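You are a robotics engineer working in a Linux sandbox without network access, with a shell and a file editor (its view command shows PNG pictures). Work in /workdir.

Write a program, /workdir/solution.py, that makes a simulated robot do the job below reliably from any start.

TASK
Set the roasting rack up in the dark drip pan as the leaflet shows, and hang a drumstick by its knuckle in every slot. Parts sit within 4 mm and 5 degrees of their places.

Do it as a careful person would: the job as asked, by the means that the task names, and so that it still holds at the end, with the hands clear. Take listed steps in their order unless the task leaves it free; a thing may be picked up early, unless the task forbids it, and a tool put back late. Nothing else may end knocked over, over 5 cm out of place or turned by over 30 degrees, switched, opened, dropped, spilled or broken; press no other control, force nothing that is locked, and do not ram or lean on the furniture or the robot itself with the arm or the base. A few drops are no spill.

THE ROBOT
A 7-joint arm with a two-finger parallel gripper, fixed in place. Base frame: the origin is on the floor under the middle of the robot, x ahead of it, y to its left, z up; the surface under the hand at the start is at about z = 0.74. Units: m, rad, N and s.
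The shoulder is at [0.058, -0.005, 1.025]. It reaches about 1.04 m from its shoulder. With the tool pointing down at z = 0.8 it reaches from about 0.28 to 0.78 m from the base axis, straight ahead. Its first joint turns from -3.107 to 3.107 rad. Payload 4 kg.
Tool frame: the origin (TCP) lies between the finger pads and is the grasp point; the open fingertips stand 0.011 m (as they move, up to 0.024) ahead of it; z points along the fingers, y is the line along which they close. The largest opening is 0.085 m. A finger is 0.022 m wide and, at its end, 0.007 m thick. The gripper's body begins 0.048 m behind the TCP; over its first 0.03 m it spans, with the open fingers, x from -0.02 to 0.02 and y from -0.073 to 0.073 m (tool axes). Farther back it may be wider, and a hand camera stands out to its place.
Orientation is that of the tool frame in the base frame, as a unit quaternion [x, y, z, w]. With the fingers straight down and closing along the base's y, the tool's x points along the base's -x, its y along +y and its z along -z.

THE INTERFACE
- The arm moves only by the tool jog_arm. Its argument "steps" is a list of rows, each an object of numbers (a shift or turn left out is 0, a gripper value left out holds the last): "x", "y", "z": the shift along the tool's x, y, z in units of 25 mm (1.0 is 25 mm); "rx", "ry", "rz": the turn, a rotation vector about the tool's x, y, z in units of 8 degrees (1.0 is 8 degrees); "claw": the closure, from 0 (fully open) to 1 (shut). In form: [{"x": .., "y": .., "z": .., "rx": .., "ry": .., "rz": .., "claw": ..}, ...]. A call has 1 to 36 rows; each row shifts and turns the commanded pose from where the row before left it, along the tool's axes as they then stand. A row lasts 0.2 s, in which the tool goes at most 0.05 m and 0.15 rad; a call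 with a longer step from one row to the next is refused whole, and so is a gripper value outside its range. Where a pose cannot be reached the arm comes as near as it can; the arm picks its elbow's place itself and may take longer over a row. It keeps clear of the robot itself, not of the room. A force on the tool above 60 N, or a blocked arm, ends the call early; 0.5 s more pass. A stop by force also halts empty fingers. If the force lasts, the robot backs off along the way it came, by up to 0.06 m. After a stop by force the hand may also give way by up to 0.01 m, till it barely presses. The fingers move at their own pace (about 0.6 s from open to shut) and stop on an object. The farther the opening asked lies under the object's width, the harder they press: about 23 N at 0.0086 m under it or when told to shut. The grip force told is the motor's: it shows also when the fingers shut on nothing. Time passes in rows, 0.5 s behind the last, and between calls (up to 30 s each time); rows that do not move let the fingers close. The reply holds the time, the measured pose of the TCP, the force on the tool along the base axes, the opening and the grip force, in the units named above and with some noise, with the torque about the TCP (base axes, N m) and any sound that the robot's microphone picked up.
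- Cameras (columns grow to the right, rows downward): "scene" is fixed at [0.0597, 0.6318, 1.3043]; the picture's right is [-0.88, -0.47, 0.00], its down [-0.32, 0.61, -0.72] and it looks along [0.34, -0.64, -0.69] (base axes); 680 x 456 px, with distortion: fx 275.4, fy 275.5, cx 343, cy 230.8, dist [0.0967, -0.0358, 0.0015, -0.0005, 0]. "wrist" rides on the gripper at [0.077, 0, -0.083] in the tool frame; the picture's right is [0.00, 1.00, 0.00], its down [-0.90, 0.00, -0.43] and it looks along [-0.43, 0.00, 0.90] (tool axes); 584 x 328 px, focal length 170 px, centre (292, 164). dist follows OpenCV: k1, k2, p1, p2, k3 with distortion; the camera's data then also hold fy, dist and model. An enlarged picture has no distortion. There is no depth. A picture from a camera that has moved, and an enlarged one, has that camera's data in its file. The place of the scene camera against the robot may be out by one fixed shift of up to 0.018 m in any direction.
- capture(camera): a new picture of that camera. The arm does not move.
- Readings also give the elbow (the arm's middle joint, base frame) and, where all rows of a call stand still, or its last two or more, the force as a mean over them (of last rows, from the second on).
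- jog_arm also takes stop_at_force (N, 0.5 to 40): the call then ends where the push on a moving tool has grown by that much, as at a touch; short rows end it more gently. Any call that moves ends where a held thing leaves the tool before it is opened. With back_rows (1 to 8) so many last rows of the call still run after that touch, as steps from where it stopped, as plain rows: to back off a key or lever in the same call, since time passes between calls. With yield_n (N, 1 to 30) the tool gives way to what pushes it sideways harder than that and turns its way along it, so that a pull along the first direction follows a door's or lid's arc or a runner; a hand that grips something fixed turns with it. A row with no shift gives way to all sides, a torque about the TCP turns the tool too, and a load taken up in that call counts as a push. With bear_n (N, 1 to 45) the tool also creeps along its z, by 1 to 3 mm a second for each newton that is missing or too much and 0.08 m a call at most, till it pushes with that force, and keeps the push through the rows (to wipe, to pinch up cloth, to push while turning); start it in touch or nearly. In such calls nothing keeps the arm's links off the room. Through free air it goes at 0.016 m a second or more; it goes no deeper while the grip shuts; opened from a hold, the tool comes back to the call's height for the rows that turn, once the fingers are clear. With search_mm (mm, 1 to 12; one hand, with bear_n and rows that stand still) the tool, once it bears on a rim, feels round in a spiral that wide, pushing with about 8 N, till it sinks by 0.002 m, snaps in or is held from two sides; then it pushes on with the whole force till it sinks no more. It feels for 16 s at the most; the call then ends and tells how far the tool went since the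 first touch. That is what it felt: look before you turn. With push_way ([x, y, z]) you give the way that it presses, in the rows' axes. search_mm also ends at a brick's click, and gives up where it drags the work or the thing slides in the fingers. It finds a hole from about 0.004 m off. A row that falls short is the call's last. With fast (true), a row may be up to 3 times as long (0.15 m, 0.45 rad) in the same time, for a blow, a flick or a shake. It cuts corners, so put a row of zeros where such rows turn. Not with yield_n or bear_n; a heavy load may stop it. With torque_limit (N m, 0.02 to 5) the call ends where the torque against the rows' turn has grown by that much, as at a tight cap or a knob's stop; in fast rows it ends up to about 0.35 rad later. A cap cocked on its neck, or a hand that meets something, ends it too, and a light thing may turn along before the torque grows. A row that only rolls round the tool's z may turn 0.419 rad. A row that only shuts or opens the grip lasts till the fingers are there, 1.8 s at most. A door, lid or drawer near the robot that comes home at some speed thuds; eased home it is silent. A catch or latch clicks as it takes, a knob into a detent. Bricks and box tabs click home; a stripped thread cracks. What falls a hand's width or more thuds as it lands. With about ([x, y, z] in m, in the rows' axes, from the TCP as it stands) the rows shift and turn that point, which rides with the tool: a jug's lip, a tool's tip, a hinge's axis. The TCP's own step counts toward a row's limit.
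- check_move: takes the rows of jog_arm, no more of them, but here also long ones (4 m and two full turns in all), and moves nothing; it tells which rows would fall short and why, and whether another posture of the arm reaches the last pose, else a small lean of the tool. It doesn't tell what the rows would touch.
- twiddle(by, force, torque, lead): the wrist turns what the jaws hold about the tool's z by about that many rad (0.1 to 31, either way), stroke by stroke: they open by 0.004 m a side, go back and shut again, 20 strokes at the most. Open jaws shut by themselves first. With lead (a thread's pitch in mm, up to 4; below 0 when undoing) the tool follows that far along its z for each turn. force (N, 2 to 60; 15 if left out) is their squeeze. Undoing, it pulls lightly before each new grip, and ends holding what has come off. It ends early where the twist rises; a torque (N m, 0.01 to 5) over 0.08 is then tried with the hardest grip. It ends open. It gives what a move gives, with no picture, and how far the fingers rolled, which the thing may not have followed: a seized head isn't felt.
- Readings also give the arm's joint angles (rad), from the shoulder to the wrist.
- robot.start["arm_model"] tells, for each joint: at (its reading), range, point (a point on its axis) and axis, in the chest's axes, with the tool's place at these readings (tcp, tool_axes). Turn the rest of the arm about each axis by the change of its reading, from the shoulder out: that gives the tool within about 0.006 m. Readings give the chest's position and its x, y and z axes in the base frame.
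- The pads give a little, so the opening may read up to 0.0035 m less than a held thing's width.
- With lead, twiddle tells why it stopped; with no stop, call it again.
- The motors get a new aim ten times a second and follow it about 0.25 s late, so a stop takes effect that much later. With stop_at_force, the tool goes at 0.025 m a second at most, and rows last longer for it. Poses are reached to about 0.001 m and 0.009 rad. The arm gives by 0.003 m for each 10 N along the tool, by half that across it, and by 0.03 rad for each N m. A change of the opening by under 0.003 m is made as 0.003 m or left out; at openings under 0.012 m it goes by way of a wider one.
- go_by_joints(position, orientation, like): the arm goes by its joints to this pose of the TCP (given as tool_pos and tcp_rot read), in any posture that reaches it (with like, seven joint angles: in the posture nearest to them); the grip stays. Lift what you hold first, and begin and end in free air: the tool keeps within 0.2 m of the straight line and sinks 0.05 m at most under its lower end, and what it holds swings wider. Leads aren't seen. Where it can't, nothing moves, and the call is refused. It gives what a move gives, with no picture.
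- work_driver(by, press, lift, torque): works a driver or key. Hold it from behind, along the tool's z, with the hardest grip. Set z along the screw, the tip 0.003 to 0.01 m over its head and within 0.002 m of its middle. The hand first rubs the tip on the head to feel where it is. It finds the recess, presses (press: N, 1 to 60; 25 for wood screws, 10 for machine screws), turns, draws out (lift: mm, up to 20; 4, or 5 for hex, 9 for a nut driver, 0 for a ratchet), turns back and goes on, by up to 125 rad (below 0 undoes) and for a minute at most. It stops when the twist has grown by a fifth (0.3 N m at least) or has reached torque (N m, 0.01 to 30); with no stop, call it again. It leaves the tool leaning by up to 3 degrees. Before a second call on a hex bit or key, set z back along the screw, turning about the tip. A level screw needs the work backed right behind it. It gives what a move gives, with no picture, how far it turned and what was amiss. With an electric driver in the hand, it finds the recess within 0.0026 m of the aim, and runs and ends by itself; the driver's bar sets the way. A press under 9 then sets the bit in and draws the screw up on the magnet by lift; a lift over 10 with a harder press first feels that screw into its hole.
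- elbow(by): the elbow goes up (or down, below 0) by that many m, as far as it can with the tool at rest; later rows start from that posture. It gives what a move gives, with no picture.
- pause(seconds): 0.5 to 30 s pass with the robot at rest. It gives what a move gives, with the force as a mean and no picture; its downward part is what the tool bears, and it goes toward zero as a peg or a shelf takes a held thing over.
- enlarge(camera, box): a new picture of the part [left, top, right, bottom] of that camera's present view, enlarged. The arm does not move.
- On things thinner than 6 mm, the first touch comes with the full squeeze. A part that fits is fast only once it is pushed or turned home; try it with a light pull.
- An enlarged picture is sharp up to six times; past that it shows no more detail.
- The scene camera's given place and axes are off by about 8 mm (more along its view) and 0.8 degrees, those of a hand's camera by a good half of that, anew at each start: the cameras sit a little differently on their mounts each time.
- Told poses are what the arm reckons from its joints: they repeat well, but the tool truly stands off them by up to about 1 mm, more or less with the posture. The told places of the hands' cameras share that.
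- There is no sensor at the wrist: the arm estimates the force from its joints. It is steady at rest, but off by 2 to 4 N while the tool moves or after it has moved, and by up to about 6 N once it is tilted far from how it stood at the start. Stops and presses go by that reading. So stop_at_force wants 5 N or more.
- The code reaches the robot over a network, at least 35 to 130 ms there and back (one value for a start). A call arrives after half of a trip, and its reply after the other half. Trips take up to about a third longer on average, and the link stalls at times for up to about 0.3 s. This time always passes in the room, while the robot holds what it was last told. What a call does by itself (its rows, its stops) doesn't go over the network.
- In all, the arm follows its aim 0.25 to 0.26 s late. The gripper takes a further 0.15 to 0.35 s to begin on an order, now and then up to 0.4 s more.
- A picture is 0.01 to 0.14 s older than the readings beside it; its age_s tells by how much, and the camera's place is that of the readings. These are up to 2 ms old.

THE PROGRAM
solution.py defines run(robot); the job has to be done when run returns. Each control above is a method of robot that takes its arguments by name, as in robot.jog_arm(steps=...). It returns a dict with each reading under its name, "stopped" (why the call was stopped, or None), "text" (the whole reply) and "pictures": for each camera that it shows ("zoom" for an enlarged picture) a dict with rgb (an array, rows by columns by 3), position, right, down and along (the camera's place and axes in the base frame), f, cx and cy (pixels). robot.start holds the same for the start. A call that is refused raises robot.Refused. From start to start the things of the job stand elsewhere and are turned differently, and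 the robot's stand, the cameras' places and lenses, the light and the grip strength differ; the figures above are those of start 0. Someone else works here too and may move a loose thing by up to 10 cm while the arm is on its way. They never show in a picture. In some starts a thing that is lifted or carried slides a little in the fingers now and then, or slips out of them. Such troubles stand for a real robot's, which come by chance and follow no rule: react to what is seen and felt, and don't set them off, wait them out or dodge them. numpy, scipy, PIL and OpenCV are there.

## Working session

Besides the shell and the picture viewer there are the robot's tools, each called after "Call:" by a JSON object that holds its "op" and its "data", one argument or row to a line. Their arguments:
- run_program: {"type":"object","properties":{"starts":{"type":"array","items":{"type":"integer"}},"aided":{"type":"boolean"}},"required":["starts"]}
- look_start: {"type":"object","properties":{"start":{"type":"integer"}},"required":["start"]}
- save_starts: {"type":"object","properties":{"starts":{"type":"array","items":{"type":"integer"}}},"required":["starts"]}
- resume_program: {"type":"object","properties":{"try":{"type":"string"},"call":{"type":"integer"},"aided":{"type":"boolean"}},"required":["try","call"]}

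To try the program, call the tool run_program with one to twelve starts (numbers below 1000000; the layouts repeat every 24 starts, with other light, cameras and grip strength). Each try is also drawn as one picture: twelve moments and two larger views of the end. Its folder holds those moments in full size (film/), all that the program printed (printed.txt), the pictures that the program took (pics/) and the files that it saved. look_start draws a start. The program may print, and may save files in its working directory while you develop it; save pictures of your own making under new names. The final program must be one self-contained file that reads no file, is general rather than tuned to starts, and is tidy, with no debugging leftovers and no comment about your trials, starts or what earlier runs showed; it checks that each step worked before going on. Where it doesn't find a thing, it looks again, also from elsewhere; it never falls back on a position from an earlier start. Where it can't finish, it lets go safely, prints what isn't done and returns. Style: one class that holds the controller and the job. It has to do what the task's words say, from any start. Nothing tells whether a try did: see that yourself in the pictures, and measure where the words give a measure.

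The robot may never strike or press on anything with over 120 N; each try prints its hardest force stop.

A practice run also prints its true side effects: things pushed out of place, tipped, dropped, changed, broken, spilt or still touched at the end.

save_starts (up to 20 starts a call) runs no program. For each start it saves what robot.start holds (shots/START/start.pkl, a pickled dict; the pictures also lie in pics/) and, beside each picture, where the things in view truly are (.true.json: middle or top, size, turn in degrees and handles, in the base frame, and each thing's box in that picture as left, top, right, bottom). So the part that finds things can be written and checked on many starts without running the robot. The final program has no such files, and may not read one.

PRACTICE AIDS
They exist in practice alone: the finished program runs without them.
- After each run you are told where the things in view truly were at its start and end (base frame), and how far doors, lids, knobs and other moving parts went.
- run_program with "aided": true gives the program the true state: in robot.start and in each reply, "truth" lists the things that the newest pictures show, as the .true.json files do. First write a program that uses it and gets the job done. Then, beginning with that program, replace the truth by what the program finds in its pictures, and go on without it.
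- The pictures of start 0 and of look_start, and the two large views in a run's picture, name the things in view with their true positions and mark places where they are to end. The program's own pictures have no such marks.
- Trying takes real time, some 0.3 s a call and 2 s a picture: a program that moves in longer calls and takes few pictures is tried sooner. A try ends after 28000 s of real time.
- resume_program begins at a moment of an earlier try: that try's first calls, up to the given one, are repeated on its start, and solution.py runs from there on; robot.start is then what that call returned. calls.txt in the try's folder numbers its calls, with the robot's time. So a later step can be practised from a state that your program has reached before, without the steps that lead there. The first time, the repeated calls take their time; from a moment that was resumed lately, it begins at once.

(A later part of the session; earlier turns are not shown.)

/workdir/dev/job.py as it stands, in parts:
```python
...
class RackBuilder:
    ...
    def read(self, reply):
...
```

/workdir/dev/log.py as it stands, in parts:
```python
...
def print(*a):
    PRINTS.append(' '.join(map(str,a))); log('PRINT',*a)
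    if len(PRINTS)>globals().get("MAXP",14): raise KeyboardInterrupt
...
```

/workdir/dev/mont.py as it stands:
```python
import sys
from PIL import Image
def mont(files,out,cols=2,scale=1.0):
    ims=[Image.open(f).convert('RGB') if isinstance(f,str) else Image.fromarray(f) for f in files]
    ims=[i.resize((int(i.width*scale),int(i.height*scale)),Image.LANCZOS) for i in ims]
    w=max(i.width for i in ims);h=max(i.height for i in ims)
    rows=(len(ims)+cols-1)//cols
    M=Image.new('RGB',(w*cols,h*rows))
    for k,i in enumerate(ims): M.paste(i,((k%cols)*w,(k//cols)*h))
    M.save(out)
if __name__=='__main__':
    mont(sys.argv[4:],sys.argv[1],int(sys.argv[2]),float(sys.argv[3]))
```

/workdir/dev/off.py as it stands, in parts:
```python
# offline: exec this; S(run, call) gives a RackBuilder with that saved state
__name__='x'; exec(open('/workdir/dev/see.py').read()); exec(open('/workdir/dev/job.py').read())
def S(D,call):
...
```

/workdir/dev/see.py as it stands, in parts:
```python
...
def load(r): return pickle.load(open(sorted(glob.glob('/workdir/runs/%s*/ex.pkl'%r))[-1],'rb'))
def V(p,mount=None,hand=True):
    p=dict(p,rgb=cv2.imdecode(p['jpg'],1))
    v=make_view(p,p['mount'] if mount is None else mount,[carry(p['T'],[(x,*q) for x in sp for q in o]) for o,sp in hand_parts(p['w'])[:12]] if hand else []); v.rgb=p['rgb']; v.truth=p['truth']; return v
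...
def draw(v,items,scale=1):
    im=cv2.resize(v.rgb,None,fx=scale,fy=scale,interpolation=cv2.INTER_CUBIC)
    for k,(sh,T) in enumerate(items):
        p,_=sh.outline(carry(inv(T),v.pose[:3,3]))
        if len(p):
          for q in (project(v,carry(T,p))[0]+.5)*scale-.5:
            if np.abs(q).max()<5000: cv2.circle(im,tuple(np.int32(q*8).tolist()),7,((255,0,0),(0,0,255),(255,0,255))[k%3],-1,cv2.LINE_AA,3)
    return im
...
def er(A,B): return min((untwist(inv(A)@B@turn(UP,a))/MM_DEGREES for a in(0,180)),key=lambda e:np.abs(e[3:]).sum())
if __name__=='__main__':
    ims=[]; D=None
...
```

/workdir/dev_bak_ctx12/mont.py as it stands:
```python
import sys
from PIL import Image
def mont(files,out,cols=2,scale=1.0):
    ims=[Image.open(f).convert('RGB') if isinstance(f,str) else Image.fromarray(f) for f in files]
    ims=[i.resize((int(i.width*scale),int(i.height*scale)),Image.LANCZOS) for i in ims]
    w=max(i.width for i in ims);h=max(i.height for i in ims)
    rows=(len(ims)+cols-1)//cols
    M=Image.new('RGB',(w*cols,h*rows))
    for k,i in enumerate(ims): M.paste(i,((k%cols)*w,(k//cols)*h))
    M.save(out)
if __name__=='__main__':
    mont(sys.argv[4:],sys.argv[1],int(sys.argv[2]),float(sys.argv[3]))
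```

View /workdir/m1.png

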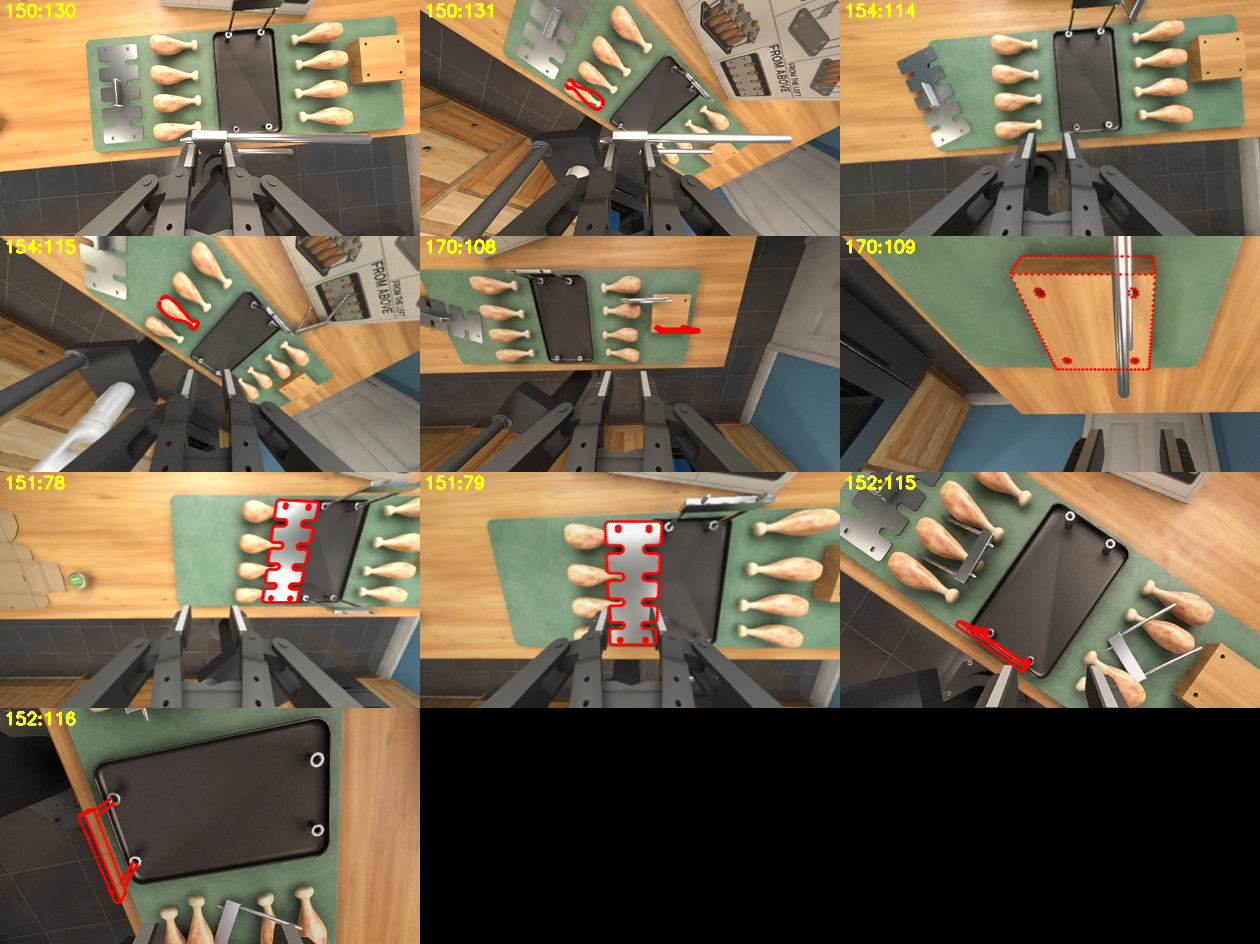

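```bash
cd /workdir; F='^    (fit .* (RIM|LEAFLET|STAND)|fit .* FRAME fit_frame|sticks|touch)'; echo == 150; grep -vE "$F" runs/052_start150/log.txt | sed -n '/hold 34/,$p' | grep -v "BARE_FRAME find_fallen_frame 0.[0-6]" | cut -c1-150 | head -24; echo == 152;  grep -vE "$F" runs/052_start152/log.txt | grep -v "BARE_FRAME find_fallen_frame 0.[0-5]" | sed -n 5,70p | cut -c1-130; echo == 151; grep -vE "$F" runs/052_start151/log.txt | sed -n '/DROP plate/,$p' | head -16 | cut -c1-130
```

```text
== 150
    hold 34 [35. 48. 13.]
    fit 46 BARE_FRAME pick_frame 0.66 [ 34.3 -73.7  11.3 -75.9  42.1 -48.3] 
    took w 24.5 F 38.7
seat_frame [-1.0] t=344 call=123
DROP frame 4 [  11.4 -137.1  178.8]
PRINT Trouble with near: (drop)
recover [] t=361 call=132
set_frame [-1.0] t=367 call=136
pick_frame [-1.0] t=367 call=136
    fit 54 BARE_FRAME find_fallen_frame 0.75 [122.8 -72.4 -29.3 -53.6  -1.   -1. ] 
PRINT Trouble with near: no frame is in reach
recover [] t=522 call=177
set_frame [-1.0] t=533 call=179
pick_frame [-1.0] t=533 call=179
    fit 75 BARE_FRAME find_fallen_frame 0.74 [122.6 -72.  -30.2 -53.9  -1.1  -0.8] 
PRINT Trouble with near: no frame is in reach
recover [] t=685 call=220
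set_frame [-1.0] t=695 call=222
pick_frame [-1.0] t=695 call=222
    fit 96 BARE_FRAME find_fallen_frame 0.75 [122.4 -69.9 -31.4 -55.4  -0.9  -1. ] 
PRINT Trouble with near: no frame is in reach
recover [] t=844 call=264
set_frame [-1.0] t=854 call=266
pick_frame [-1.0] t=854 call=266
== 152
    took w 6.7 F 24.5
seat_frame [1.0] t=54 call=25
DROP frame 2 [-41.6  19.7 171. ]
PRINT Trouble with far: (drop)
recover [] t=68 call=36
    MOVED steel leg frame [0.604, 0.198, 0.79] 112.0 124
set_frame [1.0] t=80 call=41
pick_frame [1.0] t=80 call=41
    fit 20 BARE_FRAME find_fallen_frame 0.77 [ 173.5  176.7   91.4 -124.1  -23.7    6.3] 
    fit 25 BARE_FRAME find_fallen_frame 0.66 [ 104.3  149.6   90.6 -124.1  -24.    14.9] 
    fit 26 BARE_FRAME find_fallen_frame 0.65 [-17.9 -73.7  58.4 -98.4  21.2  10.3] 
    fit 27 BARE_FRAME find_fallen_frame 0.62 [211.3  80.8  21.5  74.1  15.2  17.5] 
    fit 33 BARE_FRAME find_fallen_frame 0.62 [ 19.1 345.5  56.2  99.9  16.7  16.4] 
    fit 34 BARE_FRAME find_fallen_frame 0.63 [-36.7 -87.   39.  -80.2  22.5  -1.1] 
    fit 35 BARE_FRAME find_fallen_frame 0.62 [145.3  59.1  55.3  93.5  19.1  12.8] 
    hold 0 [350.  -8.   5.]
    took w 6.7 F 25.2
seat_frame [1.0] t=262 call=88
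    fit 38 FRAME_END measure_frame 0.93 [-0.3  2.9 -0.4 -0.2  0.6  0.7] 
    STOP 271.7 stopped in row 11: the force on the tool changed by as much as was asked; the commanded pose now lies on the row's 
    STOP 279.0 stopped in row 13: the force on the tool changed by as much as was asked; the commanded pose now lies on the row's 
    fit 40 FRAME_END measure_frame 0.61 [ 7.7  3.2 20.8 -0.1 -0.7  1. ] 
    STOP 288.2 stopped in row 5: the force on the tool changed by as much as was asked; the commanded pose now lies on the row's l
    STOP 294.4 stopped in row 9: the force on the tool changed by as much as was asked; the commanded pose now lies on the row's l
    fit 42 FRAME_END measure_frame 0.73 [-26.8   2.6  40.9  -0.4   0.9   0.9] 
    STOP 301.5 stopped in row 2: the held thing left the tool; the commanded pose is now the measured one 
PRINT Trouble with far: it slipped out of the fingers
recover [] t=302 call=122
    MOVED steel leg frame [0.541, 0.124, 0.776] 164.0 91
    MOVED steel leg frame [0.603, 0.179, 0.774] 104.0 106
    MOVED chicken drumstick [0.532, 0.135, 0.771] -138.0 97
set_frame [1.0] t=304 call=124
pick_frame [1.0] t=304 call=124
    fit 48 BARE_FRAME find_fallen_frame 0.78 [ 186.6 -138.1  101.6 -100.2   25.5  -24.8] 
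    fit 53 BARE_FRAME find_fallen_frame 0.64 [ 62.8 -42.9  29.3 -68.9   7.7 -46.9] 
    fit 54 BARE_FRAME find_fallen_frame 0.82 [  -9.9  -71.8   66.2 -103.3    2.4   -1.1] 
    hold 12 [235.  77.  40.]
    fit 59 BARE_FRAME pick_frame 0.70 [  -2.3  -66.    85.  -105.5   -2.5   -4.3] 
    STOP 415.3 stopped in row 3: the force on the tool changed by as much as was asked; the commanded pose now lies on the row's l
PRINT Trouble with far: something is in the fingers' way
recover [] t=415 call=160
set_frame [1.0] t=420 call=163
pick_frame [1.0] t=420 call=163
    fit 65 BARE_FRAME find_fallen_frame 0.60 [220.   84.7 105.3 120.8  29.6  23.2] 
    fit 67 BARE_FRAME find_fallen_frame 0.85 [-9.9 71.  58.7 94.8  0.7 -0. ] 
    hold 12 [ 233. -120.   30.]
    fit 72 BARE_FRAME pick_frame 0.72 [ 0.5 68.4 71.4 93.5 -0.6 -0.2] 
    STOP 502.6 stopped in row 4: the force on the tool changed by as much as was asked; the commanded pose now lies on the row's l
    took w 24.1 F 24.3
seat_frame [1.0] t=506 call=193
    fit 76 FRAME_FEET measure_frame 0.65 [-0.7  6.8  2.  -0.1 -0.2 -3.2] 
    STOP 538.2 stopped in row 11: the force on the tool changed by as much as was asked; the commanded pose now lies on the row's 
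    fit 80 FRAME_FEET measure_frame 0.62 [ 2.9  5.4  1.9 -0.   0.3  0. ] 
    STOP 562.5 stopped in row 10: the force on the tool changed by as much as was asked; the commanded pose now lies on the row's 
    fit 84 FRAME_FEET measure_frame 0.61 [ 0.3  8.4  1.6  0.3  0.1 -1.4] 
    STOP 587.2 stopped in row 10: the force on the tool changed by as much as was asked; the commanded pose now lies on the row's 
    fit 88 FRAME_FEET measure_frame 0.57 [  1.5  14.5   1.9  -0.1   0.3 -11.7] 
    STOP 612.5 stopped in row 12: the force on the tool changed by as much as was asked; the commanded pose now lies on the row's 
    STOP 615.3 stopped in row 3: the force on the tool changed by as much as was asked; the commanded pose now lies on the row's l
    STOP 624.8 the held thing left the tool; the commanded pose is now the measured one 
PRINT Trouble with far: it slipped out of the fingers
recover [] t=625 call=262
    MOVED steel leg frame [0.483, 0.35, 0.759] -129.0 90
set_frame [1.0] t=627 call=264
pick_frame [1.0] t=627 call=264
    fit 95 BARE_FRAME find_fallen_frame 0.98 [ 0.6 70.1 74.5 89.8 -4.   4. ] 
== 151
DROP plate 0.9062367701024356 [-38.7  -5.1 207.8]
PRINT Trouble with plate: (drop)
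recover [] t=523 call=236
set_plate [] t=524 call=237
pick_plate [] t=525 call=238
    MOVED slotted steel plate [0.473, 0.385, 0.765] -47.0 177
    fit 72 PLATE spot_plate 0.95 [ 0.7 -1.2 22.4  0.1  1.7  0.3] 
    fit 72 PLATE spot_plate 0.94 [-0.2 -1.2 23.9 -0.2  2.1  0.1] 
    fit 73 PLATE spot_plate 0.93 [ 0.8 -1.3 22.8  0.6  2.5  0.3] 
    fit 73 PLATE spot_plate 0.93 [ 0.8 -1.3 22.8  0.6  2.5  0.3] 
PRINT Trouble with plate: the fingers didn't close on it
recover [] t=537 call=246
set_plate [] t=538 call=247
pick_plate [] t=540 call=248
    fit 74 PLATE spot_plate 0.93 [-0.5 -1.2 23.9  0.1  2.2  0.4] 
    fit 74 PLATE spot_plate 0.93 [-0.6 -1.2 23.9  0.1  2.2  0.4] 
```

```bash
cd /workdir; grep -vE "^    (sticks|fit .* (BARE_FRAME|STAND))" runs/052_start152/log.txt | sed -n '1,6p;/seat_frame \[1.0\] t=262/,/t=302/p' | cut -c1-170; grep -h "FRAME_END" runs/052*/log.txt runs/04[78]*/log.txt | awk '{print $5, $6,$7,$8,$9}' | tr -d '[]' | awk '{printf "%s:%s ", $1,$3}'; cat > /tmp/u.py <<'E'
exec(open('/workdir/dev/see.py').read().split("if __name__")[0])
from mont import mont
D=load('052_start152'); ims=[]
for k in (37,38,40,20,21,23):
    p=D['pics'][k]; print(k,p['who'],[(t['centre'],t['yaw'],t['tilt']) for t in p['truth'] if 'leg' in t['name']])
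    im=draw(V(p),[(globals()[nm],T) for j,nm,T,s in D['fits'] if j==k and s>.3 and nm!='STICK'][-1:],.72); cv2.putText(im,'%d'%(k),(4,16),0,.55,(255,255,0),2); ims.append(im)
mont(ims,'/workdir/m1.png',3,1)
E
python /tmp/u.py
```

```text
survey [] t=0 call=0
    fit - RIM search_pan 0.49 [447.8 330.6 752. ] 
    fit 0 RIM search_pan 0.54 [  7.9 -10.5   0.    0.    0.    0.1] 
    fit 1 RIM survey 3.00 [3.2 4.8 0.2 0.  0.  0.1] [ 0.  -1.1 12.7  0.1 -0.1 -0. ]
    fit 7 RIM survey 12.00 [ 1.1  1.   0.1  0.   0.  -0. ] [ 1.   4.6 12.2  0.4 -0.5  0.1]
    fit 7 RIM survey 18.00 [ 1.1  1.   0.1  0.   0.  -0.3] [ 1.4 -0.7 -0.6 -0.3 -0.3  0.1]
seat_frame [1.0] t=262 call=88
    fit 37 RIM hold_over_pan 0.77 [-0.1  0.1  0.1  0.   0.  -0.4] 
    fit 38 FRAME_END measure_frame 0.93 [-0.3  2.9 -0.4 -0.2  0.6  0.7] 
    STOP 271.7 stopped in row 11: the force on the tool changed by as much as was asked; the commanded pose now lies on the row's line, as far along as the tool got 
    touch seat_frame 25.7 True [-1.0, -0.6, 0.6]
    fit 39 RIM hold_over_pan 0.77 [-0.1  0.1  0.1  0.   0.  -0.4] 
    STOP 279.0 stopped in row 13: the force on the tool changed by as much as was asked; the commanded pose now lies on the row's line, as far along as the tool got 
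    touch level_frame -0.5 True [1.4, -0.7, 2.8]
    touch take_anew -4.5 False [1.1, -1.2, 2.4]
    fit 40 FRAME_END measure_frame 0.61 [ 7.7  3.2 20.8 -0.1 -0.7  1. ] 
    STOP 288.2 stopped in row 5: the force on the tool changed by as much as was asked; the commanded pose now lies on the row's line, as far along as the tool got 
    touch seat_frame 52.7 True [0.3, -0.7, -3.2]
    fit 41 RIM hold_over_pan 0.67 [ 0.1 -0.2  0.1  0.   0.  -0.4] 
    STOP 294.4 stopped in row 9: the force on the tool changed by as much as was asked; the commanded pose now lies on the row's line, as far along as the tool got 
    touch level_frame 25.1 True [-0.4, -0.5, -0.3]
    touch take_anew -5.0 False [-1.1, 0.5, 2.1]
    fit 42 FRAME_END measure_frame 0.73 [-26.8   2.6  40.9  -0.4   0.9   0.9] 
    STOP 301.5 stopped in row 2: the held thing left the tool; the commanded pose is now the measured one 
PRINT Trouble with far: it slipped out of the fingers
recover [] t=302 call=122
0.94:-0.3 0.93:2.9 0.61:3.2 0.73:2.6 0.86:-0.4 0.97:0.6 0.94:-0.1 0.87:-0.4 0.90:1.1 0.86:0.2 0.84:0.7 0.93:0.4 0.94:0.3 0.90:0.4 0.94:-0. 0.94:0.1 0.94:0.2 0.90:0. 0.89:0.2 0.97:0.3 0.97:-0.7 0.87:-1.2 0.84:0.7 0.94:-1.3 1.00:0.3 0.97:0.5 0.94:0.8 1.00:0.9 0.94:0.8 0.97:0.4 0.90:-0.1 37 hold_over_pan [([0.431, 0.353, 0.878], -47.0, 1), ([0.604, 0.198, 0.79], 112.0, 124)]
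38 measure_frame [([0.431, 0.353, 0.878], -47.0, 1), ([0.604, 0.198, 0.79], 112.0, 124)]
40 measure_frame [([0.438, 0.344, 0.856], -47.0, 11), ([0.604, 0.198, 0.79], 112.0, 124)]
20 views [([0.682, 0.05, 0.824], -46.0, 2), ([0.604, 0.198, 0.79], 112.0, 124)]
21 views [([0.682, 0.05, 0.824], -46.0, 2), ([0.604, 0.198, 0.79], 112.0, 124)]
23 views [([0.682, 0.05, 0.824], -46.0, 2), ([0.604, 0.198, 0.79], 112.0, 124)]
```

```bash
cd /workdir; ls; wc -l dev/*.py | tail -40
```

```text
dev
dev_bak_ctx12
final_v1.py
m1.png
m2.png
m3.png
pics
runs
shots
solution.py
start0
    18 dev/lf0.py
    25 dev/lf1.py
    12 dev/lf2.py
    18 dev/lf3.py
     6 dev/lf4.py
    17 dev/lf5.py
   119 dev/log.py
    10 dev/mk.py
    12 dev/mont.py
    13 dev/multi.py
    14 dev/mv.py
     4 dev/off.py
   183 dev/p1.py
   217 dev/p2.py
   211 dev/p3.py
    32 dev/plan_test.py
    97 dev/proto.py
    11 dev/sc.py
    21 dev/sc2.py
    13 dev/sc3.py
    14 dev/sc4.py
    32 dev/see.py
   174 dev/shapes.py
     6 dev/show.py
    16 dev/sl.py
     8 dev/so.py
    23 dev/sp.py
     9 dev/sp2.py
    13 dev/sp3.py
     8 dev/sp4.py
    13 dev/st.py
    20 dev/t_drop.py
    20 dev/t_drop2.py
    27 dev/t_drop3.py
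    29 dev/t_move.py
    14 dev/t_slide.py
    11 dev/t_up.py
    15 dev/tp.py
   214 dev/vis.py
  3639 total
```

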